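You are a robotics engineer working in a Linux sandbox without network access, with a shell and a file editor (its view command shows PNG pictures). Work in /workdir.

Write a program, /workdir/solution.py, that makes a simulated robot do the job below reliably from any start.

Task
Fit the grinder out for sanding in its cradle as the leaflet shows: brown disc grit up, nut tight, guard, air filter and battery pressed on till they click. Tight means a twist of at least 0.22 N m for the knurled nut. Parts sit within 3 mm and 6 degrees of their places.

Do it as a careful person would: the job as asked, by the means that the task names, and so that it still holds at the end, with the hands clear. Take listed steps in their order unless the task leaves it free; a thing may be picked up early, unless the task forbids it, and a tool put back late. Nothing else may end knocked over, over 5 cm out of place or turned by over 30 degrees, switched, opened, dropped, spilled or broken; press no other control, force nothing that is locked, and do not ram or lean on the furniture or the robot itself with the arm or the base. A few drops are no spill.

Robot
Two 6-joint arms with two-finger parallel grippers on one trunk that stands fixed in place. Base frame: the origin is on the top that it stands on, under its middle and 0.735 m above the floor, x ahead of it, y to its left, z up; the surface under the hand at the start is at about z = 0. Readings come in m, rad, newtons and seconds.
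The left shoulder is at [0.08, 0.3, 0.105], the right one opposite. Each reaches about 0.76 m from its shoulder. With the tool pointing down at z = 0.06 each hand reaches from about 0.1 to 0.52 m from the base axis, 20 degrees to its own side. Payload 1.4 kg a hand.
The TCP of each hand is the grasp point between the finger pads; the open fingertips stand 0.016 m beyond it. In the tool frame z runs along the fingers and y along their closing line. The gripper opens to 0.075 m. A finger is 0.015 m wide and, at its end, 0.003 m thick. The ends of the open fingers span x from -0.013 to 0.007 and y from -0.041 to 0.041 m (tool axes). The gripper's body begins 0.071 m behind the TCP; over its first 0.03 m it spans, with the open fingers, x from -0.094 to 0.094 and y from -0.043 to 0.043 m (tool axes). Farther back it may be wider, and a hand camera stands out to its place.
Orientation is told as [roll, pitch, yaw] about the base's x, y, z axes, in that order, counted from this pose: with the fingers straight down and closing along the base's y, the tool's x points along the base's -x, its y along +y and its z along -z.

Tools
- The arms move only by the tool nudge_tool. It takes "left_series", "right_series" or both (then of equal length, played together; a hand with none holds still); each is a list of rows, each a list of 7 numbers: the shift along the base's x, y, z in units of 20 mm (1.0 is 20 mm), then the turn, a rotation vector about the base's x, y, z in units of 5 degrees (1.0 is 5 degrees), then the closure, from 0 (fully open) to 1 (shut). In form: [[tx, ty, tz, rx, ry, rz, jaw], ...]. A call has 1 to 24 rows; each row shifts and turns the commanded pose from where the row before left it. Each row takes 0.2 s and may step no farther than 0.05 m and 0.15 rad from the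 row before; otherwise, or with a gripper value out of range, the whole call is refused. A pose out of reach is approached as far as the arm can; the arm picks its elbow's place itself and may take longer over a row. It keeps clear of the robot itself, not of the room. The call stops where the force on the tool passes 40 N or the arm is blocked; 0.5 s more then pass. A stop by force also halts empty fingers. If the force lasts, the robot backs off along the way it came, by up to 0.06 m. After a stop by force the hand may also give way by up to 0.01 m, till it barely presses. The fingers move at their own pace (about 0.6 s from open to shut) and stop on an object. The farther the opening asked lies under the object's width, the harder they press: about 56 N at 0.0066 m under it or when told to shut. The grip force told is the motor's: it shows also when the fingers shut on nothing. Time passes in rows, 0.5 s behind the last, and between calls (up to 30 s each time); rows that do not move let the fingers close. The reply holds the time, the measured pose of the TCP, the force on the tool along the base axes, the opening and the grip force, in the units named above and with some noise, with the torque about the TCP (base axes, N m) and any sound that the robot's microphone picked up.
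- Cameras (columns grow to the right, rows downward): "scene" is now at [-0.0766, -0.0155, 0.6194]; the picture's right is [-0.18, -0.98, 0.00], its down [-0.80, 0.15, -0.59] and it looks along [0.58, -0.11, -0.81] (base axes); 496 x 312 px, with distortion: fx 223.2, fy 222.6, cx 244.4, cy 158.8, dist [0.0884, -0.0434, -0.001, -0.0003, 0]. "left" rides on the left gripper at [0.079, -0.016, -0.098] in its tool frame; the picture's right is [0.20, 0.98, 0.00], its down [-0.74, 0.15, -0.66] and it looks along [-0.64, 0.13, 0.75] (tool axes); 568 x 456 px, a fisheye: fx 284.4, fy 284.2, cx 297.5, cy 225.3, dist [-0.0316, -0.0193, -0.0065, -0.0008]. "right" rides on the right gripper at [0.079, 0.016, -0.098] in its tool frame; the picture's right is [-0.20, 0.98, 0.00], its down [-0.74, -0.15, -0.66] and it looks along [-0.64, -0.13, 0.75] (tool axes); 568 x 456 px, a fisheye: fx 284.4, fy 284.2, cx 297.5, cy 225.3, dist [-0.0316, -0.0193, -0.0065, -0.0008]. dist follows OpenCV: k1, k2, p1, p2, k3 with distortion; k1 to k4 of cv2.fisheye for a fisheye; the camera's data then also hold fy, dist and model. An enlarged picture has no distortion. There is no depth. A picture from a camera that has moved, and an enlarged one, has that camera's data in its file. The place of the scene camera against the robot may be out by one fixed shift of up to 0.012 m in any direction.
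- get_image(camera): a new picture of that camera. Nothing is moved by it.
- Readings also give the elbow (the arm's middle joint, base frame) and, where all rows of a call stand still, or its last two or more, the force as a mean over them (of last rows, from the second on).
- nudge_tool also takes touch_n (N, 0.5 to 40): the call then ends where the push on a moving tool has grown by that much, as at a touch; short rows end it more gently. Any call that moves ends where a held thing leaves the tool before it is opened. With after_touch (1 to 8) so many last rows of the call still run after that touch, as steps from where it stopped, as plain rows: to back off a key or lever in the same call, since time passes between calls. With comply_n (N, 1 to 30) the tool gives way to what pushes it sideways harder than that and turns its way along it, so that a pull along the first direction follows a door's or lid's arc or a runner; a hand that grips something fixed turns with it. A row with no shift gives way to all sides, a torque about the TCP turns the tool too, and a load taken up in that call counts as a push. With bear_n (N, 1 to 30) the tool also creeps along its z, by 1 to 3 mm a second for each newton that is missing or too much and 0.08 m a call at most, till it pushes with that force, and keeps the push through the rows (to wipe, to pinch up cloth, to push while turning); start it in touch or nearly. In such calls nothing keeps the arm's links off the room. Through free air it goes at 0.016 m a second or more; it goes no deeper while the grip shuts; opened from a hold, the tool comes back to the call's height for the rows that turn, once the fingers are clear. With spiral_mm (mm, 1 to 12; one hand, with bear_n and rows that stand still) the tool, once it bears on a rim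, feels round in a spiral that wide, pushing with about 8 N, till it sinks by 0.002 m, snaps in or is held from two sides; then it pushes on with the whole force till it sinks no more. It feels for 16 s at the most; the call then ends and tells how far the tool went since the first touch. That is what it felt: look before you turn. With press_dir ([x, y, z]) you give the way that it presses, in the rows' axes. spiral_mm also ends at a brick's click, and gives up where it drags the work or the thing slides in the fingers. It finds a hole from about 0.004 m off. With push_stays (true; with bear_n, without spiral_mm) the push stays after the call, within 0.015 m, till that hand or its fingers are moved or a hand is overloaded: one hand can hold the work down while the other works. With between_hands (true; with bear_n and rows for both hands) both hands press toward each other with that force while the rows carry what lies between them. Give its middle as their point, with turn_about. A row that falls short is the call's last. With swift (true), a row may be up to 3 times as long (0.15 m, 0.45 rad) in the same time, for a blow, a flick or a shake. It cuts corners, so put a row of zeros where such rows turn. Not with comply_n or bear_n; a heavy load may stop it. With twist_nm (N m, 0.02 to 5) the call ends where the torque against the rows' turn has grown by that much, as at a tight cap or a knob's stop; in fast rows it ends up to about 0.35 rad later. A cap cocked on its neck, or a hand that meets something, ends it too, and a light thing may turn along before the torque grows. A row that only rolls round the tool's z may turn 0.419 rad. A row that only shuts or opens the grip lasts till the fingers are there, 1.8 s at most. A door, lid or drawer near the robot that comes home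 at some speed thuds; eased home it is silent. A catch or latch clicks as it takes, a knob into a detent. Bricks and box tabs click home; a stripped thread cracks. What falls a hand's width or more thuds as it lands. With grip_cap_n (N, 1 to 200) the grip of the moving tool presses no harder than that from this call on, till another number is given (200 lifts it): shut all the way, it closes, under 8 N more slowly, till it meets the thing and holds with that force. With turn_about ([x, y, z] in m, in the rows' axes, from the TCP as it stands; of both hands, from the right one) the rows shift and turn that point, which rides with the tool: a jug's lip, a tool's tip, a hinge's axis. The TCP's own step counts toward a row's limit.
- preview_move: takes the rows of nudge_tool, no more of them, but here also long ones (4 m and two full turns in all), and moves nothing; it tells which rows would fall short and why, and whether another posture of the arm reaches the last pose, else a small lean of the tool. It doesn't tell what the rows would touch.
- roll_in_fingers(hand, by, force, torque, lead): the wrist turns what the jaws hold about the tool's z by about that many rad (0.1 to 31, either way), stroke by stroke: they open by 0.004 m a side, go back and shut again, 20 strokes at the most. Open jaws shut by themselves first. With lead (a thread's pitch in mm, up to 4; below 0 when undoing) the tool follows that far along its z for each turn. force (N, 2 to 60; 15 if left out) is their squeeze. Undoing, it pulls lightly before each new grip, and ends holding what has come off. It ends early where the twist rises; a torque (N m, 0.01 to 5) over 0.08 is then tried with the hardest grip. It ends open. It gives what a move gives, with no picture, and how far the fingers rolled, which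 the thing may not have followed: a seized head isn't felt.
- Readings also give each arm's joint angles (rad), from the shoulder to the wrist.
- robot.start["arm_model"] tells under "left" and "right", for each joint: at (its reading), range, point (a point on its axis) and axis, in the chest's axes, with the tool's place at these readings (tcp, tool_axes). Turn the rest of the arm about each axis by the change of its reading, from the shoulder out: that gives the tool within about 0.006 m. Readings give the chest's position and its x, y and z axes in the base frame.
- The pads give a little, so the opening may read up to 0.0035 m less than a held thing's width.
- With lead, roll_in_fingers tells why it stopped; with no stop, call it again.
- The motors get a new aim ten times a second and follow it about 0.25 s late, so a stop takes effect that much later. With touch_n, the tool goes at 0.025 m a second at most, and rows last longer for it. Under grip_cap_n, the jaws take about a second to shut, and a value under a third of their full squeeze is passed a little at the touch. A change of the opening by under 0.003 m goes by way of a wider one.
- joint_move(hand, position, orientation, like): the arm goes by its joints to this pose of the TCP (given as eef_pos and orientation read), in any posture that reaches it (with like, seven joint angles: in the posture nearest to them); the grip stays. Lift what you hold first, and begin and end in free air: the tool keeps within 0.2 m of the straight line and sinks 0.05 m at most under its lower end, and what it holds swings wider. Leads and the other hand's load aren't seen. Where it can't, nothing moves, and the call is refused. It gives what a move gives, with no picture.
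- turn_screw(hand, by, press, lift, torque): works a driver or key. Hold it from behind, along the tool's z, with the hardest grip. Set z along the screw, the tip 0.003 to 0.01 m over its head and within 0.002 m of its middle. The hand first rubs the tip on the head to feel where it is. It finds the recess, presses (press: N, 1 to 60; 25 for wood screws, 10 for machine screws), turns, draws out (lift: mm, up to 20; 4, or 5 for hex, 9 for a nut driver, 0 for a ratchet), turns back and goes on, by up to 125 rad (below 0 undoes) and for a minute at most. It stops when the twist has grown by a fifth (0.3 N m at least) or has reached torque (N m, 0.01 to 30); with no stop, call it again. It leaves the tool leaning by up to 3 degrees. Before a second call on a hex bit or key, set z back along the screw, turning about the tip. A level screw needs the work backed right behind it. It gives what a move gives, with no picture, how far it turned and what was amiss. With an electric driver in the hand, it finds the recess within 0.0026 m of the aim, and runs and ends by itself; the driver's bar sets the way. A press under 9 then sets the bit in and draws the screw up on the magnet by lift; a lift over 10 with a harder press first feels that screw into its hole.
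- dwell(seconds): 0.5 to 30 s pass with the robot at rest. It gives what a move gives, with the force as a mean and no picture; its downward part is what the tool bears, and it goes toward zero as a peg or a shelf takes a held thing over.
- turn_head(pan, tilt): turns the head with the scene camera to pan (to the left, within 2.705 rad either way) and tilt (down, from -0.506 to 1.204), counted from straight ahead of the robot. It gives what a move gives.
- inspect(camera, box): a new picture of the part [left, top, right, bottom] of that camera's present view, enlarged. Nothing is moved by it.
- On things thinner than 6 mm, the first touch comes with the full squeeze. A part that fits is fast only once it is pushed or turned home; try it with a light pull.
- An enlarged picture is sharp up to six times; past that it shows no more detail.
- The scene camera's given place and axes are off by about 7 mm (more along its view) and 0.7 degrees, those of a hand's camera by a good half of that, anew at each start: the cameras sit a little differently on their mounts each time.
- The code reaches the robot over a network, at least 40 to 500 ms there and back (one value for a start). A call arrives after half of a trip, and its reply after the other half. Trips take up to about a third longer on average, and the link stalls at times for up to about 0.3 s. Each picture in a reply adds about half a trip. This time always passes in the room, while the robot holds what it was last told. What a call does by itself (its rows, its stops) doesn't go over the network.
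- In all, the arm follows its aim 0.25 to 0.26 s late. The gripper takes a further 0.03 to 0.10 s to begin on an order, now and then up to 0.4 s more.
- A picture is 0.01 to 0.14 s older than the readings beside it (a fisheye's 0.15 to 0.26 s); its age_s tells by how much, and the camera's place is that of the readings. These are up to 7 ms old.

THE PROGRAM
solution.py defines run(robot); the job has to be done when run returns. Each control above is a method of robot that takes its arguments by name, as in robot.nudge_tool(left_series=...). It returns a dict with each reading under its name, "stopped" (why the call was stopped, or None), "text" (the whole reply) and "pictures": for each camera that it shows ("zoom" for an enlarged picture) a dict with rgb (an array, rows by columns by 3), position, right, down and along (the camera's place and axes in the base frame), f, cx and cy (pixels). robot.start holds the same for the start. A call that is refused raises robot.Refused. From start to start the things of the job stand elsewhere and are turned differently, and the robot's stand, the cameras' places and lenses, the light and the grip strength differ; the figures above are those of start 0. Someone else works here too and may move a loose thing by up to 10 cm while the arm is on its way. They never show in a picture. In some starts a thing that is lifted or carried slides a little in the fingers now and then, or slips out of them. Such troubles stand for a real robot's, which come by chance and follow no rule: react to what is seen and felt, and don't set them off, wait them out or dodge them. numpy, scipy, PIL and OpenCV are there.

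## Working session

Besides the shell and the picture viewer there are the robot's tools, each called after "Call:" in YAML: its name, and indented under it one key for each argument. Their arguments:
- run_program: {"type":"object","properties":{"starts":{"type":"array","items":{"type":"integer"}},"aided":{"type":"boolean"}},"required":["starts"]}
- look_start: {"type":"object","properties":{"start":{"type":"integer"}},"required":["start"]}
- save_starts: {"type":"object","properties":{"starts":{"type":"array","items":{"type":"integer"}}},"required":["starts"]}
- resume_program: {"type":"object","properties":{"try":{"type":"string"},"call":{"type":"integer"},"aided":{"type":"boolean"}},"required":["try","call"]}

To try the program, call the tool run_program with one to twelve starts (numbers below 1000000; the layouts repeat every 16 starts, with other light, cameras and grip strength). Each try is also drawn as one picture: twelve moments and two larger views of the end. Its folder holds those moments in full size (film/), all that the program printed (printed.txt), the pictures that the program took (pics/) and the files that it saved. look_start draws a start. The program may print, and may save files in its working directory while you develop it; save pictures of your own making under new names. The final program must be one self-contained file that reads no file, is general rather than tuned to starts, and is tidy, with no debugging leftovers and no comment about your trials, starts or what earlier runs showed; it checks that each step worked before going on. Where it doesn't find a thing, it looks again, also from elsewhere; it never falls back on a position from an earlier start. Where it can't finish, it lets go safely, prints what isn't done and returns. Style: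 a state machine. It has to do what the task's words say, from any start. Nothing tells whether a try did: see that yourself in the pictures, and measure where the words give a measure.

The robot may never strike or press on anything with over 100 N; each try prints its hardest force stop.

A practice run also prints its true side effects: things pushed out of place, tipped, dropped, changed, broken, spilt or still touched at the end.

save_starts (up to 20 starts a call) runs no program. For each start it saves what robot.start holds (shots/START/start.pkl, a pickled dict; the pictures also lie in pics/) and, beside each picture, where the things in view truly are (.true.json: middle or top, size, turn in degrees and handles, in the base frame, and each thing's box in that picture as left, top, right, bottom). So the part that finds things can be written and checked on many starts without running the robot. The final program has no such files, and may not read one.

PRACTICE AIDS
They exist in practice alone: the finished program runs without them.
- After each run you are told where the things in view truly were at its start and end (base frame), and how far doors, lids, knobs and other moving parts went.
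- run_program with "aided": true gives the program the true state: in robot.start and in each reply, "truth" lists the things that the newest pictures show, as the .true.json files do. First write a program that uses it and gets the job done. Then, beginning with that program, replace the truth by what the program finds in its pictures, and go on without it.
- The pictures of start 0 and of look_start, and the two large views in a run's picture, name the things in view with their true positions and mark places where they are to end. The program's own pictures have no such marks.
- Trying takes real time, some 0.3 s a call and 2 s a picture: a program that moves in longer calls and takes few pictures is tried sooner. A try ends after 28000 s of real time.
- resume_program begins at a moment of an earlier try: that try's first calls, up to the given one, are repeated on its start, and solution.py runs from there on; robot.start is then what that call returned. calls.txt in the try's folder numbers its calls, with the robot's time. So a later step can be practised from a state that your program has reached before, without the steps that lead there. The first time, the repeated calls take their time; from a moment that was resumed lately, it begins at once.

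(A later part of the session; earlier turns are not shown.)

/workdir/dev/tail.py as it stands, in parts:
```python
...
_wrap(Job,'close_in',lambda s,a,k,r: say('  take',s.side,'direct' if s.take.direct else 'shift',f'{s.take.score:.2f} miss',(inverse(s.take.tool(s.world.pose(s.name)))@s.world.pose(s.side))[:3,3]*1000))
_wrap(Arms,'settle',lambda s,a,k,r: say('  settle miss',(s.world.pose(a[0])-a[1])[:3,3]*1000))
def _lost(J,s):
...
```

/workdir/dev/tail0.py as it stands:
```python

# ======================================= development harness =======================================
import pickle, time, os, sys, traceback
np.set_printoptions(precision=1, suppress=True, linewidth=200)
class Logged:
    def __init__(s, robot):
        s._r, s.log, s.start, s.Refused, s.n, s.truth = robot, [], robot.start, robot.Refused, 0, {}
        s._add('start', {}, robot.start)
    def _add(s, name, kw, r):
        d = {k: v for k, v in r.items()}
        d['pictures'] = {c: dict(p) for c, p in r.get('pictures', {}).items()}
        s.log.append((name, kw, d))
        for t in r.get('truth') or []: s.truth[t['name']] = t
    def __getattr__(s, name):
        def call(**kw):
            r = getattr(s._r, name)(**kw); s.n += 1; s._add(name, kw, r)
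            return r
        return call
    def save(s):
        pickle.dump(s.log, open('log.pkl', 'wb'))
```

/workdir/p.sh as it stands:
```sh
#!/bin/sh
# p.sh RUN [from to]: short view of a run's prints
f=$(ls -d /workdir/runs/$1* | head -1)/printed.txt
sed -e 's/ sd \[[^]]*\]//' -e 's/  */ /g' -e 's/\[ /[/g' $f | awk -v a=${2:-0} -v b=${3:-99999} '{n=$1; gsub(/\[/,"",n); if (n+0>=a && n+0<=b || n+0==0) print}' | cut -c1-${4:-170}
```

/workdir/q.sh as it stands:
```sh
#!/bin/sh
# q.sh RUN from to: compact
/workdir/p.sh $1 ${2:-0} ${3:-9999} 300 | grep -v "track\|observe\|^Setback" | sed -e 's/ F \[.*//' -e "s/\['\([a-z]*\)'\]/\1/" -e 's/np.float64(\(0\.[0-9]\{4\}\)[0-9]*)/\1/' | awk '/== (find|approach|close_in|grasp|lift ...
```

```bash
cd /workdir; cp -r src /tmp/src_027; ./q.sh 027 0 160 | grep "settle\|take\|SETB\|PLAY\|set_aside\|verified\|insert" | sed 's/settle miss//' | tr '\n' '|'; echo; ./q.sh 027 160 400 170 | grep -v "== screw" | sed -e 's/ off .* TRUE/ T/' | awk '/twist/{n++; if(n>2&&n<17) next} {print}'
```

```text
[15 67s]  [0.9 -1.1 1.7]|[16 70s]  [-0.5 0.7 -0.4]|[17 75s] take right shift 0.76 miss [0. -0.4 2.1]|[20 84s] == set_aside guard right TRUE [341. -379. 75.] z45 tilt 2 yaw -17.0 gap 3.3|[33 159s]  [1.8 1.3 -0.3]|[34 163s]  [0.3 0.4 1.7]|[35 167s] take right direct 0.90 miss [2.6 -0.3 2.5]|[47 212s]  [0.3 -0.5 0.5]|[48 216s] insert guard right|[55 236s] PLAY None ['heard: snap']|[60 255s] verified|[66 271s]  [-0.1 -0.4 0. ]|[67 273s] take left direct 1.11 miss [-0.7 0.8 -0.8]|[78 305s]  [-0.8 -0.5 -0.1]|[79 310s]  [0.6 0.5 0. ]|[80 313s] insert flange left|[90 358s] verified|[95 382s]  [-0.6 -0.2 0.1]|[96 388s] take left direct 0.57 miss [1.5 -0.7 -0. ]|[108 442s]  [0.5 -0.4 -1.1]|[109 445s] insert pad left|[121 493s] verified|[127 521s]  [1.5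 0.2 2.5]|[128 525s]  [0. -0.4 0.2]|[130 532s] take left direct 0.29 miss [-0. 1.8 -0.2]|[142 583s]  [-0. -0. -1.4]|[143 586s] insert disc left|[152 622s] verified|[158 635s]  [-0.6 0.8 -0. ]|[159 639s] take right direct 1.18 miss [0.8 -0.6 -1.1]|
[0 0s] == survey guard left TRUE [346. -379. 27.] z0 tilt 0 yaw -16.0 gap 75.0
[160 642s] lift nut right
[162 651s] == carry nut right TRUE [267. -133. 55.] z48 tilt 2 yaw -114.0 gap 39.0
[166 663s] seat T [356. 87. 194.] z187 tilt 1 yaw -57.0 gap 39.0
[166 663s] align nut right
[169 670s] seat T [356. 91. 185.] z178 tilt 1 yaw -56.0 gap 39.0
[170 673s] settle miss [1. 0.4 0.7]
[171 676s] settle miss [-0.1 -0.6 -0.3]
[172 679s] seat T [357. 89. 177.] z170 tilt 1 yaw -56.0 gap 39.0
[172 679s] insert nut right
[175 687s] seat T [359. 89. 169.] z162 tilt 0 yaw -56.0 gap 39.0
[175 688s] release nut right
[178 695s] == reach_nut nut right T [359. 89. 169.] z162 tilt 0 yaw -57.0 gap 52.8
[181 702s] on_seat ('right', 0.1598) True T [359. 89. 169.] z162 tilt 0 yaw -57.0 gap 55.6
[183 706s] on_seat ('right', np.float64(0.161)) True T [359. 89. 169.] z162 tilt 0 yaw -57.0 gap 55.6
[185 709s] settle miss [0.9 0.1 -1.8]
[186 713s] settle miss [0.6 0.5 0.7]
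[186 713s] screw nut right
[188 748s] twist 0.18 raw 0.13 hand [0.1 -0. 157.9] T [359. 89. 169.] z162 tilt 0 yaw -166.0 gap 38.1
[190 757s] screw nut right
[192 784s] twist 0.19 raw 0.14 hand [0.1 -0.4 158.3] T [359. 89. 168.] z161 tilt 0 yaw 84.0 gap 39.0
[194 792s] screw nut right
[198 824s] screw nut right
[202 858s] screw nut right
[206 893s] screw nut right
[210 925s] screw nut right
[214 956s] screw nut right
[218 983s] screw nut right
[222 1007s] screw nut right
[226 1031s] screw nut right
[230 1049s] screw nut right
[234 1066s] screw nut right
[238 1092s] screw nut right
[242 1125s] screw nut right
[246 1159s] screw nut right
[250 1203s] screw nut right
[252 1233s] twist 0.17 raw 0.09 hand [0.7 -1. 158.7] T [359. 89. 161.] z154 tilt 0 yaw -124.0 gap 38.7
[254 1242s] screw nut right
[256 1271s] twist 0.21 raw 0.14 hand [0.6 -1. 158.4] T [359. 89. 161.] z154 tilt 0 yaw 126.0 gap 38.7
[258 1279s] screw nut right
[260 1316s] twist 0.23 raw 0.15 hand [0.7 -1.3 158.1] T [359. 89. 160.] z154 tilt 0 yaw 16.0 gap 37.9
[262 1323s] screw nut right
[264 1348s] twist 0.65 raw 0.54 hand [1.1 -5. 158.3] T [359. 89. 160.] z153 tilt 0 yaw -74.0 gap 37.7
[266 1353s] screw nut right
[268 1361s] PLAY stopped in row 10 (right hand): the torque grew by the amount asked; the commanded pose is now the measured one ['stopped in row 10 (right hand): the tor
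[270 1366s] == reach_nut nut right T [359. 88. 160.] z153 tilt 0 yaw -78.0 gap 52.2
[271 1368s] renewed {'hand': 'right', 'position': [0.357, 0.0707, 0.2235], 'like': [0.81, 0.443, 0.0, 0.981, 1.107, 1.18, -0.595], 'orientation': [-0.084, -0.707, 1.561]}
[274 1382s] on_seat ('right', np.float64(0.153)) True T [359. 88. 160.] z153 tilt 0 yaw -78.0 gap 56.1
[276 1389s] on_seat ('right', np.float64(0.153)) True T [359. 88. 160.] z153 tilt 0 yaw -78.0 gap 56.1
[277 1393s] settle miss [0.9 2. 2.8]
[278 1396s] settle miss [0.6 -0.3 -1.8]
[278 1396s] == tighten nut right T [359. 88. 160.] z153 tilt 0 yaw -78.0 gap 56.1
[281 1414s] twist 1.17 raw 1.07 hand [0.3 0.7 157.8] T [359. 88. 160.] z153 tilt 0 yaw -79.0 gap 38.0
[284 1424s] verify nut right
[287 1431s] on_seat ('scene', 0.153) True T [359. 88. 160.] z153 tilt 0 yaw -79.0 gap 52.3
[287 1431s] verified
[287 1431s] find filter right
[287 1431s] approach filter right
[290 1440s] close_in filter right
[293 1448s] settle miss [0.3 0.1 -1.4]
[294 1450s] take right direct 0.72 miss [-0.5 -1.7 1. ]
[294 1450s] grasp filter right
[295 1452s] lift filter right
[297 1484s] == carry filter right TRUE [211. 30. 74.] z52 tilt 1 yaw -35.0 gap 56.4
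[300 1494s] seat T [361. -61. 147.] z124 tilt 2 yaw -90.0 gap 56.4
[300 1494s] align filter right
[303 1502s] seat T [356. -62. 135.] z113 tilt 0 yaw -90.0 gap 56.4
[304 1506s] settle miss [-1.7 1.3 1.3]
[305 1509s] settle miss [0.4 -0.2 -0.9]
[306 1512s] seat T [359. -62. 127.] z104 tilt 2 yaw -90.0 gap 56.4
[306 1512s] insert filter right
[309 1521s] seat T [359. -65. 114.] z91 tilt 0 yaw -90.0 gap 56.4
[312 1536s] seat T [359. -64. 83.] z60 tilt 1 yaw -90.0 gap 56.4
[312 1536s] press filter right
[313 1540s] PLAY None ['heard: snap']
[314 1543s] release filter right
[316 1548s] verify filter right
[318 1553s] on_seat ('scene', 0.0583) True T [359. -64. 80.] z58 tilt 0 yaw -90.0 gap 70.3
[318 1553s] verified
[318 1554s] find battery right
[318 1554s] approach battery right
[320 1563s] close_in battery right
[323 1572s] settle miss [0.2 0.4 2. ]
[324 1574s] settle miss [-0.4 0.5 -1. ]
[325 1578s] take right direct 0.46 miss [2.5 1.1 2. ]
[325 1578s] grasp battery right
[326 1580s] lift battery right
[328 1587s] == carry battery right TRUE [465. -260. 96.] z45 tilt 2 yaw -14.0 gap 43.8
[331 1602s] seat T [348. -154. 160.] z108 tilt 3 yaw -89.0 gap 43.5
[331 1602s] align battery right
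[334 1612s] seat T [357. -154. 158.] z107 tilt 1 yaw -91.0 gap 43.5
[335 1618s] settle miss [0.6 -1.4 0.6]
[336 1622s] settle miss [1.5 -0.2 2.4]
[337 1626s] settle miss [-0. 0.1 -1.2]
[338 1629s] seat T [360. -153. 150.] z98 tilt 2 yaw -89.0 gap 43.5
[338 1629s] insert battery right
[341 1645s] seat T [360. -154. 133.] z82 tilt 1 yaw -90.0 gap 43.5
[345 1670s] seat T [360. -153. 80.] z30 tilt 1 yaw -90.0 gap 43.5
[345 1671s] press battery right
[347 1679s] PLAY None ['heard: snap']
[348 1683s] release battery right
[350 1689s] verify battery right
[353 1696s] on_seat ('scene', 0.028) True T [360. -153. 78.] z28 tilt 0 yaw -90.0 gap 57.5
[353 1696s] verified
[353 1696s] == finish [] right 
The grinder is fitted out for sanding.
```

View /workdir/runs/027_start6/film.png

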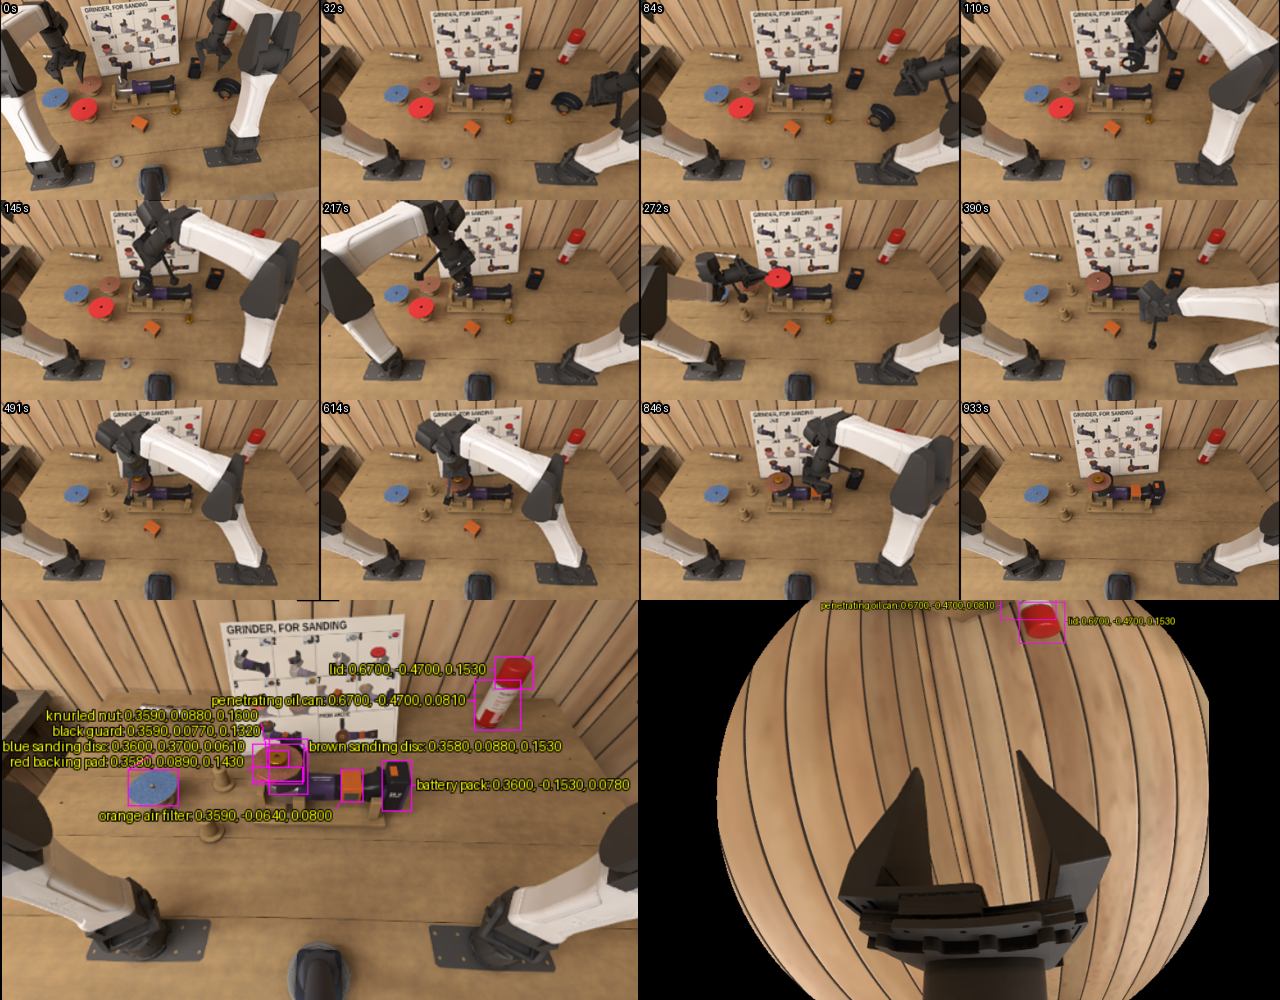

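```bash
cd /workdir; ls; wc -l src/*.py; cat go.py; cat build.sh; ls runs | tail -30
```

```text
__pycache__
build.sh
dev
ed.py
go.py
mont.py
p.sh
pics
q.sh
runs
shots
solution.py
src
start0
    99 src/00_geometry.py
    79 src/10_kinematics.py
   360 src/20_shapes.py
   188 src/30_vision.py
   177 src/40_world.py
   160 src/50_planner.py
   154 src/60_arms.py
   255 src/70_eyes.py
   266 src/80_parts.py
   458 src/90_job.py
  2196 total
#!/usr/bin/env python3
"""go.py [-r run call] [-c 'python code appended'] [-f file]: builds the development solution.py"""
import sys,glob,base64,subprocess
a=sys.argv[1:]; extra=''
while a:
    if a[0]=='-r':
        d=glob.glob(f'/workdir/runs/{a[1]}*')[0]; f=f'{d}/cp/{int(a[2]):03d}.gz'; extra+=f"\nDEV['resume']={base64.b64encode(open(f,'rb').read())!r}\n"; print(d); a=a[3:]
    elif a[0]=='-c': extra+='\n'+a[1]+'\n'; a=a[2:]
    elif a[0]=='-f': extra+='\n'+open(a[1]).read(); a=a[2:]
open('/tmp/extra.py','w').write(extra); subprocess.run('/workdir/build.sh dev/tail0.py dev/tail.py /tmp/extra.py',shell=True)
#!/bin/sh
# usage: build.sh [extra dev files appended]
cd /workdir; cat src/*.py "$@" > solution.py; python3 -m py_compile solution.py
007_start21
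007_start22
007_start23
008_start24
008_start25
008_start26
008_start27
008_start28
008_start29
008_start30
008_start31
009_start2
010_start2
011_start2
012_start2
013_start2
014_start2
015_start2
016_start2
017_start2
018_start2
019_start2
020_start2
021_start2
022_start2
023_start2
024_start7
025_start4
026_start5
027_start6
```

```bash
cd /workdir; cat src/80_parts.py src/90_job.py | head -420
```

```text
# ---------------------------------------------------------------------------------------------------------------------
# The parts: how they can be held, where they belong, and the choice among the holds
# ---------------------------------------------------------------------------------------------------------------------

SPINDLE_TOP = 0.164
HOVER = 0.055
TILTS = (-30, -15, 0, 10, 18, 25, 32, 39, 46)
GOOD_TAKE = 0.3
HOOK_DEPTH = 0.003
AMPLE_SPACE = 0.055
NUT_GRIP_HEIGHT = 0.1595
STROKE_STEP, STROKE_STEPS = 5, 36


@dataclass
class Grip:
    """The tool's pose in a thing's frame as the jaws begin to close (tool) and once it is lifted (held)."""
    tool: np.ndarray
    held: np.ndarray
    width: float
    opening: float
    cost: float


def side_grip(at, heading, tilt, width, opening, cost=0.0):
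    """Upright fingers whose lowest corners flank the point at; mm and degrees."""
    t = tilt * DEG
    behind, above = 1.5 + 0.13 * tilt, 16 * np.cos(t) + 5.5 * abs(np.sin(t))
    tool = shift(*np.array(at) * MM) @ turn(2, heading * DEG) @ shift(-behind * MM, 0, above * MM) @ pointing(0, t)
    return Grip(tool, tool, width * MM, opening * MM, cost + abs(tilt - 25) / 400)


def ring_grips(width):
    return [side_grip((0, 0, 0), 0, tilt, width, width + 16) for tilt in TILTS]


def hooks(top):
    """Shut fingers with a corner of their tips in a ring's hole."""
    grips = []
    for tilt, lean in product(range(-42, 55, 6), range(-20, 21, 10)):
        tool = shift(z=top * MM - HOOK_DEPTH) @ turn(2, 0.3 * lean * DEG) @ turn(0, lean * DEG) @ side_grip((0, 0, 0), 0, tilt, 0, 0).tool
        grips.append(Grip(tool, tool, 0, 0, 0.15 * (abs(tilt) < 18) + abs(lean) / 200))
    return grips


def guard_grips():
    return [side_grip(57 * circle(1, at, at)[0] + 32 * EZ, at + across, tilt, 2, 24)
            for at, across, tilt in product(range(-72, 73, 18), (-90, 90), TILTS[2:])]


def battery_grips():
    return ([side_grip((4, 0, 74), heading, tilt, 62.6, 75) for heading, tilt in product((0, 180), TILTS)]
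            + [side_grip((5.5, 0, 83), heading, tilt, 44.1, 58, 0.1) for heading, tilt in product((-90, 90), TILTS)])


def rim_grips(height, thickness):
    """One finger over a disc's rim and one under it. Near the table the hand has to dip, and the disc dips with it."""
    grips = []
    for dip, slant, roll in product((0, 16, 24, 32, 40, 48), range(-60, 61, 15), (-90, 90)):
        pinch = shift(-0.042, 0, height * MM) @ turn(2, slant * DEG)
        tool, held = (pinch @ pointing(0, (90 - angle) * DEG, roll * DEG) @ shift(z=-0.009) for angle in (dip, 0))
        grips.append(Grip(tool, held, thickness * MM, (thickness + 16 + dip * 0.4) * MM, dip / 80))
    return grips


@dataclass
class Part:
    """seat: its place on the grinder. entry, release: the heights there at which it first touches and is let go.
    It is fitted with one of the grips; spare grips and hooks only serve to carry or drag it to a better place."""
    title: str
    seat: tuple
    entry: float
    release: float
    grips: list
    spare_grips: list = ()
    hooks: list = ()
    clicks: bool = False
    lean: float = 0.0
    play: float = 0.005

    def at(self, height):
        return shift(*self.seat[:2], height)

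    @property
    def clear(self):
        """The height from which on it can move sideways."""
        return self.entry if self.seat[0] else SPINDLE_TOP


PARTS = {
    "guard": Part("guard", (0, 0, 0.1049), 0.1217, 0.105, guard_grips(), clicks=True),
    "flange": Part("steel flange", (0, 0, 0.1258), SPINDLE_TOP, 0.128, ring_grips(38), hooks=hooks(7.6)),
    "pad": Part("backing pad", (0, 0, 0.1338), SPINDLE_TOP, 0.135, rim_grips(14, 7.5)),
    "disc": Part("brown disc", (0, 0, 0.1519), SPINDLE_TOP, 0.158, rim_grips(0.5, 1), lean=7 * DEG),
    "nut": Part("knurled nut", (0, 0, 0.153), SPINDLE_TOP, 0.161, ring_grips(40), hooks=hooks(14), play=0.002),
    "filter": Part("air filter", (0.152, 0, 0.0583), 0.0987, 0.059, [side_grip((0, 0, 25), 0, t, 56.8, 75) for t in TILTS],
                   [side_grip((0, 0, 34), 90, t, 41.8, 60, 0.1) for t in TILTS], clicks=True),
    "battery": Part("battery", (0.2404, 0, 0.028), 0.0981, 0.029, battery_grips(), clicks=True),
}


@dataclass
class Take:
    """A hand's way to a thing: the grip, with the thing's frame spun by one of its symmetries, and the way in."""
    side: str
    grip: Grip
    spin: np.ndarray
    way: np.ndarray
    score: float
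    direct: bool
    ease: float = 0.0
    slide: np.ndarray = None

    def tool(self, T, back=0.0):
        return T @ self.spin @ shift(*-back * self.way) @ self.grip.tool

    def way_in(self, T):
        return [self.tool(T, back * HOVER) for back in (0, 0.25, 0.55, 1)]

    def way_on(self, T):
        return [] if self.slide is None else [self.slid(T, k) for k in range(1, len(self.slide))]

    def slid(self, T, k):
        """The tool at a step of a drag; each step is a twist about the hole."""
        hole = shift(*T[:2, 3], HOOK_DEPTH)
        return hole @ from_twist(self.slide[k]) @ inverse(hole) @ self.tool(T)


def spins_of(name):
    count = KINDS[name].symmetry or 24
    return turn(2, np.arange(count) * 2 * np.pi / count)


def raised(heights):
    return np.array([shift(z=height) for height in heights])


def freed(width):
    return min(width + 0.005, FULL_GAP)


def room_at(points, obstacles):
    return np.min([shape.distance(carry(inverse(T), points), 1.0) for shape, T in obstacles], 0)


class Chooser:
    def __init__(self, world, planner):
        self.world, self.planner, self.random = world, planner, np.random.default_rng(0)

    @staticmethod
    def stretch(side, T):
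        """An arm that reaches far is a less exact one."""
        return max(0.0, norm(T[:2, 3] - base_of(side)[:2]) - 0.42)

    def put_ease(self, name, side, held, width, places, heights):
        """For each of the places, how easily this hold lowers the part through the heights and lets go at the first."""
        poses = raised(heights) @ places[:, None] @ held
        tools = np.concatenate([poses[:, :1], poses, poses[:, :1] @ shift(z=-0.03)], 1)
        gaps = [freed(width), *[width] * len(heights), freed(width)]
        return self.planner.ease(side, tools, gaps, self.planner.obstacles((name,)))

    def seat_ease(self, name, side, held, width):
        """The same for each spin of the part on its seat."""
        part = PARTS[name]
        places = self.world.pose("grinder") @ part.at(0) @ spins_of(name) @ turn(1, part.lean)
        return self.put_ease(name, side, held, width, places, (part.release, (part.release + part.clear) / 2, part.clear + 0.008))

    def seating_grips(self, name):
        """The sides and grips with which the part can be fitted, and how easily."""
        holds = {grip.held.tobytes(): grip for grip in PARTS[name].grips}
        ease = {(side, key): self.seat_ease(name, side, grip.held, grip.width).max()
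                for side in SIDES for key, grip in holds.items()}
        options = [(side, grip, ease[side, grip.held.tobytes()]) for side in SIDES for grip in PARTS[name].grips]
        return [option for option in options if option[2] > 0.05]

    def take_ease(self, name, T, takes):
        """How easily one hand goes through each of these takes of the part at pose T."""
        obstacles = self.planner.obstacles((name,)) + [(KINDS[name].shape, T)] * bool(takes[0].grip.opening)
        tools = np.array([take.way_in(T) + take.way_on(T) for take in takes])
        return self.planner.ease(takes[0].side, tools, [[take.grip.opening] for take in takes], obstacles)

    def takes(self, name, T, options, direct):
        """The ways to take the part from pose T with these sides and grips, the best first."""
        takes = []
        for side in SIDES:
            some = [Take(side, grip, spin, way, score, direct) for hand, grip, score in options if hand == side
                    for spin in spins_of(name) for way in (grip.tool[:3, 2], -EZ)[:1 if KINDS[name].level else 2]]
            for take, ease in zip(some, self.take_ease(name, T, some) if some else ()):
                if ease > 0:
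                    score = min(ease, take.score) + 0.1 * (ease + take.score) - take.grip.cost - self.stretch(side, T)
                    takes.append(replace(take, score=score, ease=ease))
        return sorted(takes, key=lambda take: -take.score)

    def drags(self, name):
        """Ways to draw a ring along the table to where there is more room. They grow step by step, and the best go on."""
        T, obstacles, random = self.world.pose(name), self.planner.obstacles((name,)), self.random
        column = T[:3, 3] + np.outer((0.005, 0.04, 0.065, 0.09), EZ)
        least, drags = min(room_at(column, obstacles)[0], 0.023) - 0.002, []
        hooked = self.takes(name, T, [(side, hook, 1) for side in SIDES for hook in PARTS[name].hooks], False)
        front = [replace(take, slide=np.zeros((2, 6))) for take in hooked[:60]]
        while front and len(front[0].slide) < 22:
            grown, cells, odds = [], {}, np.exp([4 * take.score for take in front])
            for take in random.choice(front, 400, p=odds / odds.sum()):
                step = take.slide[-1] - take.slide[-2] + random.normal(0, (0.003, 0.003, 0, 0.02, 0.02, 0.025))
                step = np.r_[0.009 * unit(step[:3]), 0.8 * step[3:]]
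                grown.append(replace(take, slide=np.vstack([take.slide, take.slide[-1] + step])))
            for side in SIDES:
                some = [take for take in grown if take.side == side]
                if not some:
                    continue
                ends, tools = np.array([take.slide[-1] for take in some]), np.array([take.slid(T, -1) for take in some])
                rooms, eases = room_at(column + ends[:, None, :3], obstacles), self.planner.ease(side, tools[:, None], 0, obstacles)
                for take, end, room, ease in zip(some, ends, rooms, eases):
                    if ease > 0 and room[0] > least and norm(end[3:]) < 0.45:
                        take.score, take.ease = min(take.score, ease - take.grip.cost) - 0.02 * (1 - ease), min(take.ease, ease)
                        cells.setdefault((side, *(end[:2] // 0.015)), []).append((take.score + 0.3 * ease, take))
                        if room.min() > 0.8 * AMPLE_SPACE:
                            cost = max(0, 1 - room.min() / AMPLE_SPACE) + norm(end[:2]) + norm(end[3:]) / 5
                            drags.append(replace(take, score=take.score + 0.1 * (ease - 1) - cost))
            front = [take for cell in cells.values() for _, take in sorted(cell, key=lambda pair: -pair[0])[:3]]
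        return sorted(drags, key=lambda take: -take.score)[:12]

    def best_takes(self, name, may_shift):
        """Ways that lead straight to the seat; where those are poor, ways to move the part to a better place first."""
        part, T = PARTS[name], self.world.pose(name)
        takes = self.takes(name, T, self.seating_grips(name), True)
        if not takes or (takes[0].score < GOOD_TAKE and may_shift):
            takes += self.takes(name, T, [(side, grip, 0.6) for side in SIDES for grip in (*part.grips, *part.spare_grips)], False)
        if part.hooks and (not takes or (max(take.score for take in takes) < GOOD_TAKE and may_shift)):
            takes += self.drags(name)
        return sorted(takes, key=lambda take: -take.score - 0.1 * take.direct)

    def stroke(self):
        """The side, the grip and the falling angles about the spindle that give the nut its longest easy turn."""
        angles, obstacles, options = -np.arange(0, 720, STROKE_STEP) * DEG, self.planner.obstacles(("nut",)), []
        places = self.world.pose("grinder") @ turn(2, angles[:len(angles) // 2, None]) @ raised((NUT_GRIP_HEIGHT, SPINDLE_TOP))
        for side, grip in product(SIDES, PARTS["nut"].grips):
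            easy = np.tile(self.planner.ease(side, places @ grip.tool, grip.opening, obstacles) > 0.2, 2)
            for run in np.split(np.arange(len(easy)), np.flatnonzero(~easy)):
                run = run[1:STROKE_STEPS]
                options.append((len(run) / STROKE_STEPS - 4 * grip.cost - 2 * self.stretch(side, places[0, 0]), side, grip, run))
        _, side, grip, run = max((option for option in options if len(option[3]) > 8), key=lambda option: option[0])
        return side, grip, angles[run]

    def resting_place(self, name, side, held, width):
        """A free place on the table to which this hold can bring the part, and from which it is easy to fit."""
        shape, obstacles = KINDS[name].shape, self.planner.obstacles((name,))
        spots = np.array(lattice(np.arange(0.14, 0.46, 0.04), np.arange(-0.4, 0.25, 0.04), [0.02]))
        room = room_at(spots, obstacles) - norm(shape.skin[:, :2], axis=1).max()
        appeal = np.minimum(room, 0.09) - 0.15 * norm(spots[:, :2] - (0.26, -0.12), axis=1)
        options, best = sorted(self.seating_grips(name), key=lambda option: option[1].cost - option[2])[:24], (-9, None)
        spots, appeal = spots[room > 0.02], appeal[room > 0.02]
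        for _ in range(min(5, len(spots))):
            spot = spots[appeal.argmax()]
            appeal -= 0.05 * (norm(spots - spot, axis=1) < 0.09)
            places = shift(*spot[:2]) @ turn(2, np.arange(0, 360, 20) * DEG)
            eases = self.put_ease(name, side, held, width, places, (0, 0.025, HOVER))
            for k in np.argsort(-eases)[:len(places) if KINDS[name].symmetry else 1]:
                if eases[k] > max(best[0], 0):
                    takes = self.takes(name, places[k], options, True)
                    best = max(best, (min(eases[k], takes[0].score if takes else -1), places[k]), key=lambda pair: pair[0])
            if best[0] > 0.7:
                break
        return best[1]


# ---------------------------------------------------------------------------------------------------------------------
# The job
# ---------------------------------------------------------------------------------------------------------------------

# How far a thing may have been shifted since it was last seen, from the least on.
AT_REST = (spread((0.1, 0.1, 0.01), (0.01, 0.01, 0.1)), spread((6, 6, 0.1), (0.1, 0.1, 6)))
IN_CRADLE = (spread(0.05, 0.03), spread((3, 1, 0.7), (1.5, 0.3, 0.5)))
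IN_FINGERS = (spread((0.1, 0.03, 0.1), (0.05, 0.2, 0.05)), spread((4, 0.5, 4), (2, 8, 2)))
ON_SEAT = (spread((0.5, 0.5, 2), 1.5), spread((2, 2, 7), 5))

MOST_SETBACKS, MOST_SHIFTS = 8, 5
DRAG_PUSH, MOST_PUSH = 3, 20
LIGHT_GRIP, FULL_GRIP = 10, 200
NUT_PITCH, MOST_NUT_TURNS = 0.0014, 9
JOINTS_TWIST, SEATED_TWIST, TIGHT_TWIST = 0.2, 0.25, 0.45


class Job:
    """A state machine: each state is a method that returns the next one."""

    def __init__(self, robot):
        self.world = World()
        self.arms, self.eyes = Arms(robot, self.world), Eyes(robot, self.world)
        self.planner = Planner(self.world)
        self.chooser = Chooser(self.world, self.planner)
        self.to_do = list(PARTS)
        self.side, self.take, self.spin = "left", None, np.eye(4)
        self.shifts = self.setbacks = self.attempts = 0
        self.stroke, self.turns, self.free_twists = None, 0, [JOINTS_TWIST]

    def run(self):
        state = self.survey
        while state:
            try:
                state = state()
            except Setback as setback:
                state = self.recover(setback)

    def recover(self, setback):
        print(f"Setback: {setback}.")
        self.setbacks += 1
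        return self.take_stock if self.setbacks <= MOST_SETBACKS else self.give_up

    @property
    def name(self):
        return self.to_do[0]

    @property
    def part(self):
        return PARTS[self.name]

    @property
    def holder(self):
        """What the part moves with: a hand, the grinder, or nothing."""
        return self.world.parent[self.name] if self.name in self.world.shapes else None

    # Getting about and looking

    def try_travel(self, side, goal, opening=None):
        """Takes an arm to these joint angles, once the other is out of its way; tells whether there was a clear way."""
        if side != self.side:
            self.park()
            self.side = side
        self.arms.renew_aim(side)
        way = self.planner.route(side, goal, max(self.world.gap[side], opening or 0))
        if way is not None and self.arms.follow(side, way[1:], opening=opening):
            raise Setback("the arm was stopped on its way")
        return way is not None

    def travel(self, side, goal, opening=None):
        if not self.try_travel(side, goal, opening):
            raise Setback("no clear way was found")

    def park(self):
        if np.abs(self.world.true_joints(self.side) - PARK).max() > 0.15:
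            self.travel(self.side, PARK)

    def draw_back(self, wider=(0,)):
        """Opens the hand and draws it back, by the opening and the way that leave the most room."""
        world, side = self.world, self.side
        here, obstacles = world.pose(side), self.planner.obstacles()
        ways = [np.array([near_as_can(side, shift(*unit(share * EZ - here[:3, 2]) * k) @ here) for k in (0.008, 0.016, 0.027, 0.04)])
                for share in (0, 0.5, 2, 100)]
        way, opening = max(product(ways, np.minimum(world.gap[side] + np.array(wider), FULL_GAP)), key=lambda pair: (
            self.planner.clearance(side, *pair, obstacles, close=True).clip(max=AMPLE_CLEARANCE).mean()))
        if any(wider):
            self.arms.jaws(side, opening)
        self.arms.follow(side, way, SLOW, free=False)

    def let_go(self):
        self.draw_back((0.005, 0.009, 0.014))

    def look_from_near(self, points):
        """Brings a hand's camera to where it shows the most of these points; tells whether there is such a place."""
        return any(self.try_travel(side, joints, FULL_GAP) for side, joints in self.eyes.viewpoints(self.planner, points)[:6])

    def look_about(self, picture):
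        """Learns from all the standing things that a picture shows."""
        for name in ("grinder", "cradle", *list(KINDS)[1:]):
            if name in self.world.shapes and not self.world.parent[name]:
                if self.eyes.share_in_view(picture.camera, self.eyes.points_of(name), (name,)) > 0.35:
                    self.world.observe(picture, name, GOOD_FIT)

    def hunt(self, names):
        """Looks at the unseen parts of the table, by the scene camera and then by hand, till these things are found."""
        def missing():
            return [name for name in names if name not in self.world.shapes]

        self.park()
        picture = self.eyes.scene_survey()
        if picture:
            self.eyes.search(picture, missing())
        for _ in range(5):
            if missing() and self.look_from_near(TABLE[self.eyes.unseen] + 0.005 * EZ):
                picture = self.eyes.whole(self.side)
                self.look_about(picture)
                self.eyes.search(picture, missing())
        return not missing()

    def look_at_rest(self, picture, needed):
        if self.world.track(picture, self.name, AT_REST, needed).quality < needed:
            self.eyes.lose(self.name)
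            raise Setback(f"the {self.part.title} is no longer where it was")
        if self.chooser.take_ease(self.name, self.world.pose(self.name), [self.take]) < 0.6 * self.take.ease - 0.02:
            raise Setback(f"the {self.part.title} has less room than it seemed")

    # The part in the hand

    def is_gripped(self):
        width = self.take.grip.width
        return self.world.gap[self.side] > max(width - 0.006, 0.6 * width - 0.001)

    def is_seen_in_hand(self, picture):
        rates = adjoint(inverse(self.world.value[self.name]))
        return self.world.track(picture, self.name, [rates @ upset @ rates.T for upset in IN_FINGERS]).quality >= FAIR_FIT

    def is_held(self):
        return self.is_gripped() and self.is_seen_in_hand(self.eyes.close_up(self.side, self.eyes.points_of(self.name)))

    def check_hold(self):
        if not self.is_held():
            raise Setback(f"the {self.part.title} is not in the hand")

    def points_at_seat(self):
        around = np.array(lattice((-0.03, 0.03), (-0.03, 0.03), (0.09, 0.13)))
        return np.vstack([self.eyes.points_of(self.name), carry(self.world.pose("grinder") @ self.part.at(0), around)])

    def look_at_seat(self, *cameras):
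        """Measures the held part against the grinder."""
        seen = False
        for camera in cameras if self.is_gripped() else ():
            picture = self.eyes.close_up(camera, self.points_at_seat())
            self.world.track(picture, "grinder", IN_CRADLE)
            seen |= self.is_seen_in_hand(picture)
```

```bash
cd /workdir; sed -n 150,460p src/90_job.py
```

```text
        seen = False
        for camera in cameras if self.is_gripped() else ():
            picture = self.eyes.close_up(camera, self.points_at_seat())
            self.world.track(picture, "grinder", IN_CRADLE)
            seen |= self.is_seen_in_hand(picture)
        if not seen:
            raise Setback(f"the {self.part.title} is not in the hand")

    def tool_over_seat(self, height):
        place = self.world.pose("grinder") @ self.part.at(height) @ self.spin @ turn(1, self.part.lean)
        return place @ inverse(self.world.value[self.name])

    def on_grinder(self):
        return self.world.relative(self.name, "grinder")[0]

    def off_seat(self):
        """The part's place against its seat, in the grinder's axes."""
        return self.on_grinder()[:3, 3] - self.part.seat

    def height(self):
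        return self.on_grinder()[2, 3]

    def lower(self, height, enough):
        """Lowers the part to a height, and circles there till it has got under enough; tells whether it has."""
        for radius in (0, 0.002, 0.0035):
            goal = self.tool_over_seat(height)
            circling = [shift(*radius * way) @ goal for way in (*circle(12), 0 * EZ) if radius]
            way = [*self.arms.straight(self.side, self.world.pose(self.side), goal), *(joint_angles(self.side, T) for T in circling)]
            self.arms.follow(self.side, way, SLOW, free=False)
            self.look_at_seat(self.side, "scene")
            if self.height() < enough and norm(self.off_seat()[:2]) < self.part.play:
                return True
        return False

    def is_on_seat(self, camera, height):
        """Looks whether the part that was let go lies level at this height of its seat."""
        world, name = self.world, self.name
        world.put(name, self.part.at(height) @ self.spin, spread(0.3, 0.5), "grinder")
        picture = self.eyes.close_up(camera, self.points_at_seat())
        world.track(picture, "grinder", IN_CRADLE)
        if world.track(picture, name, ON_SEAT).quality < FAIR_FIT:
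            return None
        off = inverse(self.part.at(height) @ self.spin) @ self.on_grinder()
        return norm(off[:3, 3]) < 0.003 and lean_of(off) < 6 * DEG

    def check_seat(self, height):
        self.park()
        sits = self.is_on_seat("scene", height)
        if not sits and self.look_from_near(self.eyes.points_of(self.name)):
            sits = self.is_on_seat(self.side, height)
        if sits is None:
            self.eyes.lose(self.name)
        if not sits:
            raise Setback(f"the {self.part.title} does not sit in its place")

    # The nut on the spindle

    def tools_at_nut(self, above=0.0):
        return self.world.pose("grinder") @ shift(z=NUT_GRIP_HEIGHT + above) @ self.stroke

    def pinch_nut(self):
        self.arms.jaws(self.side, 0.0)
        if not self.is_gripped():
            raise Setback("the nut is not between the fingers")

    def turn_hand(self, tools, pace=SWINGING, **options):
        return self.arms.follow(self.side, joint_angles(self.side, tools), pace, **options)

    def twist(self):
        """The reading of the twist about the spindle; it includes the joints' friction."""
        lever = self.world.pose(self.side)[:3, 3] - self.world.pose("nut")[:3, 3]
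        return self.arms.reply[self.side + "_wrist_torque"][2] + np.cross(lever, self.arms.reply[self.side + "_force"])[2]

    def swing_back(self, step=-1):
        self.arms.jaws(self.side, self.take.grip.opening)
        if self.turn_hand(self.tools_at_nut()[step::-1]):
            raise Setback("the hand was stopped at the nut")

    # The states

    def survey(self):
        for side in SIDES:
            self.eyes.mount_hand_camera(side, self.arms.reply)
        for side in SIDES:
            self.arms.follow(side, [np.r_[self.world.joints[side][0], PARK[1:]], PARK])
        self.eyes.mount_scene_camera()
        self.hunt(KINDS)
        return self.find

    def find(self):
        for name in ("grinder", self.name):
            if name not in self.world.shapes and not self.hunt([name]):
                self.eyes.unseen = WORK_AREA.copy()
                raise Setback(f"the {name} was not found")
        return self.approach

    def approach(self):
        world, name = self.world, self.name
        takes = self.chooser.best_takes(name, self.shifts < 2 and not KINDS[name].level)
        for take in [take for take in takes if take.direct or self.shifts < MOST_SHIFTS][:12]:
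            if self.try_travel(take.side, joint_angles(take.side, take.tool(world.pose(name), HOVER)), take.grip.opening):
                self.take = take
                break
        else:
            self.eyes.lose(name)
            raise Setback(f"the {self.part.title} cannot be gripped where it lies")
        picture = self.eyes.whole(self.side)
        self.look_about(picture)
        self.look_at_rest(picture, GOOD_FIT)
        return self.close_in

    def close_in(self):
        world, name, side, take = self.world, self.name, self.side, self.take
        self.arms.glide(side, take.tool(world.pose(name), 0.028))
        self.look_at_rest(self.eyes.close_up(side, self.eyes.points_of(name)), FAIR_FIT)
        way = np.array([take.tool(world.pose(name), back) for back in (0.026, 0.018, 0.009, 0 if KINDS[name].level else -0.003)])
        self.arms.home_in(side, way[0], way[1, :3, 3] - way[0, :3, 3])
        if self.arms.follow(side, joint_angles(side, way[1:]), SLOW, free=False):
            raise Setback("the hand was stopped on its way in")
        return self.grasp if take.slide is None else self.drag

    def drag(self):
        world, name, take = self.world, self.name, self.take
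        self.shifts += 1
        way = joint_angles(self.side, np.array(take.way_on(world.pose(name))))
        self.arms.follow(self.side, way, SLOW, free=False, push=DRAG_PUSH)
        world.value[name] = shift(*take.slide[-1, :3]) @ world.value[name]
        world.loosen(name, spread((4, 4, 0), 0))
        self.arms.glide(self.side, shift(z=0.01) @ world.pose(self.side), SLOW, free=False)
        self.draw_back()
        return self.approach

    def grasp(self):
        world, arms, name, side, held = self.world, self.arms, self.name, self.side, self.take.grip.held
        if KINDS[name].level:
            arms.jaws(side, 0.0, grip_cap_n=LIGHT_GRIP)
            arms.glide(side, shift(z=0.03) @ world.pose(side), SLOW, free=False)
        arms.jaws(side, 0.0, grip_cap_n=FULL_GRIP)
        world.put(name, inverse(held), adjoint(held) @ spread((3, 0.7, 3), (1.5, 4, 1.5)) @ adjoint(held).T, side)
        if not self.is_gripped():
            raise Setback(f"the fingers missed the {self.part.title}")
        self.attempts = 0
        return self.lift

    def lift(self):
        world, side = self.world, self.side
        here = world.pose(side)
        ways = [np.array([near_as_can(side, shift(*way * k) @ here) for k in (0.02, 0.035, HOVER)]) for way in (EZ, -here[:3, 2])]
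        obstacles, load = self.planner.obstacles(), self.planner.load(side)
        way = max(ways, key=lambda Q: min(0.01, self.planner.clearance(side, Q, world.gap[side], obstacles, load).min()))
        self.arms.follow(side, way, STEADY)
        self.check_hold()
        return self.carry if self.take.direct else self.set_aside

    def set_aside(self):
        world, name, side = self.world, self.name, self.side
        self.shifts += 1
        place = self.chooser.resting_place(name, side, inverse(world.value[name]), world.gap[side])
        if place is None:
            raise Setback(f"there is no room to put the {self.part.title} down")
        self.travel(side, joint_angles(side, shift(z=0.03) @ place @ inverse(world.value[name])))
        self.check_hold()
        self.arms.glide(side, shift(z=-0.003) @ place @ inverse(world.value[name]), SLOW, free=False)
        world.attach(name, None)
        self.let_go()
        world.loosen(name, spread(2, 2))
        world.rest(name, place)
        self.arms.follow(side, [near_as_can(side, shift(z=0.02) @ world.pose(side))], STEADY)
        return self.approach if self.setbacks <= MOST_SETBACKS else self.give_up

    def carry(self):
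        world, name, side, part = self.world, self.name, self.side, self.part
        self.attempts += 1
        eases = self.chooser.seat_ease(name, side, inverse(world.value[name]), world.gap[side])
        if (eases.max() <= 0 or self.attempts > 3) and not KINDS[name].level:
            return self.set_aside
        if eases.max() <= 0:
            raise Setback(f"the {part.title} cannot be fitted as it is held")
        self.spin = spins_of(name)[np.argmax(eases + 0.1 * (np.roll(eases, 1) + np.roll(eases, -1)))]
        self.travel(side, near_as_can(side, self.tool_over_seat(part.clear + 0.025)))
        self.look_at_seat("scene", side)
        return self.align

    def align(self):
        side, height = self.side, self.part.entry + 0.005
        self.arms.clicks = 0
        self.arms.glide(side, self.tool_over_seat(height + 0.009), SLOW)
        self.look_at_seat(side, "scene")
        for _ in range(4):
            self.arms.settle(side, self.tool_over_seat(height))
            if norm(self.off_seat()[:2]) < 0.8 * MM:
                break
        self.look_at_seat(side)
        return self.insert

    def insert(self):
        part = self.part
        if not self.lower(max(part.entry - 0.01, part.release - 0.002), max(part.entry - 0.0033, part.release + 0.002)):
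            if self.height() > part.entry - 0.0005 or norm(self.off_seat()[:2]) > 0.0015:
                raise Setback(f"the {part.title} does not go on")
        if self.height() > part.release + 0.003 and not self.lower(part.release, part.release + 0.006):
            raise Setback(f"the {part.title} jams")
        return self.press if part.clicks and not self.arms.clicks else self.release

    def press(self):
        """Pushes ever harder till the part clicks. If none is heard, a light pull tells whether it is fast."""
        arms, side = self.arms, self.side
        aim, force = arms.aim[side], 0
        point = (self.world.pose(side)[:3, 3] + 2 * self.world.pose(self.name)[:3, 3]) / 3
        while not arms.clicks and force < MOST_PUSH:
            arms.bear(side, aim, point, force + np.array([1, 2, 3, 3]))
            force += 3
        arms.bear(side, aim, point, np.linspace(force, 0, 5))
        if not arms.clicks:
            arms.glide(side, shift(z=0.02) @ self.world.pose(side), SLOW, free=False)
            self.look_at_seat(side, "scene")
            if self.off_seat()[2] > 0.002:
                raise Setback(f"the {self.part.title} did not click")
            arms.glide(side, self.world.pose(side), SLOW, free=False)
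        return self.release

    def release(self):
        self.world.attach(self.name, "grinder")
        self.let_go()
        return self.reach_nut if self.name == "nut" else self.verify

    def reach_nut(self):
        world = self.world
        side, grip, angles = self.chooser.stroke()
        self.take, self.stroke = replace(self.take, side=side, grip=grip), turn(2, angles) @ grip.tool
        self.travel(side, near_as_can(side, self.tools_at_nut(0.03)[0]), grip.opening)
        for above in (0.03, 0.012):
            self.arms.follow(side, [near_as_can(side, self.tools_at_nut(above)[0])], SLOW)
            if self.is_on_seat(side, np.clip(self.height(), self.part.seat[2], self.part.release)) is None:
                self.eyes.lose("nut")
                raise Setback("the nut is not on the spindle")
        self.arms.home_in(side, self.tools_at_nut()[0])
        return self.tighten if self.height() < self.part.seat[2] + 0.003 else self.screw

    def screw(self):
        """One stroke; the twist cuts it short once the nut is seated."""
        self.pinch_nut()
        if self.turn_hand(self.tools_at_nut(), free=False, twist_nm=SEATED_TWIST):
            self.let_go()
            return self.reach_nut
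        self.free_twists.append(self.twist())
        self.swing_back()
        turned = (len(self.stroke) - 1) * STROKE_STEP / 360
        self.turns += turned
        self.world.value["nut"] = self.part.at(max(self.height() - NUT_PITCH * turned, self.part.seat[2]))
        if self.turns > MOST_NUT_TURNS:
            self.turns = 0
            raise Setback("the nut does not run down")
        return self.screw

    def tighten(self):
        """Step by step, till the twist has grown well past what is asked."""
        self.pinch_nut()
        for step, tool in enumerate(self.tools_at_nut()[1:]):
            if self.turn_hand(tool[None], SLOW, free=False):
                raise Setback("the fingers slipped off the nut")
            twist = self.twist() - np.median(self.free_twists)
            if twist > TIGHT_TWIST:
                self.let_go()
                return self.verify
            if step > 3 and twist < TIGHT_TWIST / 3:
                break
        self.swing_back(step)
        return self.screw

    def verify(self):
        self.check_seat(self.part.seat[2])
        shapes, seat = self.world.shapes, self.part.at(self.part.seat[2]) @ turn(2, yaw_of(self.on_grinder()))
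        shapes["grinder"] = shapes["grinder"].with_part(shapes.pop(self.name), seat)
        self.to_do.pop(0)
        self.shifts = self.setbacks = 0
        return self.find if self.to_do else self.finish

    def take_stock(self):
        """After a setback: finds out whether the hand still has the part, and gets it clear."""
        world, side = self.world, self.side
        if self.holder == side and self.is_held():
            rise = self.part.clear + 0.02 - self.height() if norm(self.off_seat()[:2]) < 0.02 else 0.02
            self.arms.follow(side, [near_as_can(side, shift(z=z) @ world.pose(side)) for z in np.linspace(0, max(rise, 0.01), 6)[1:]], STEADY)
            return self.carry if self.take.direct else self.set_aside
        if self.holder == side:
            self.eyes.lose(self.name)
        if self.planner.clearance(side, world.true_joints(side)[None], world.gap[side], self.planner.obstacles()) < ROUTE_CLEARANCE:
            self.let_go()
        return self.reach_nut if self.name == "nut" and self.holder == "grinder" else self.find

    def finish(self):
        self.park()
        print("The grinder is fitted out for sanding.")

    def give_up(self):
        """Puts down what the hand holds, draws the arm back and tells what is left."""
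        if self.holder in SIDES and self.setbacks == MOST_SETBACKS + 1 and self.is_gripped():
            self.setbacks += 1
            return self.set_aside
        with suppress(Setback):
            if self.holder not in SIDES:
                self.let_go()
            self.park()
        print("Not done: " + ", ".join(PARTS[name].title for name in self.to_do) + ".")


def run(robot):
    Job(robot).run()
```

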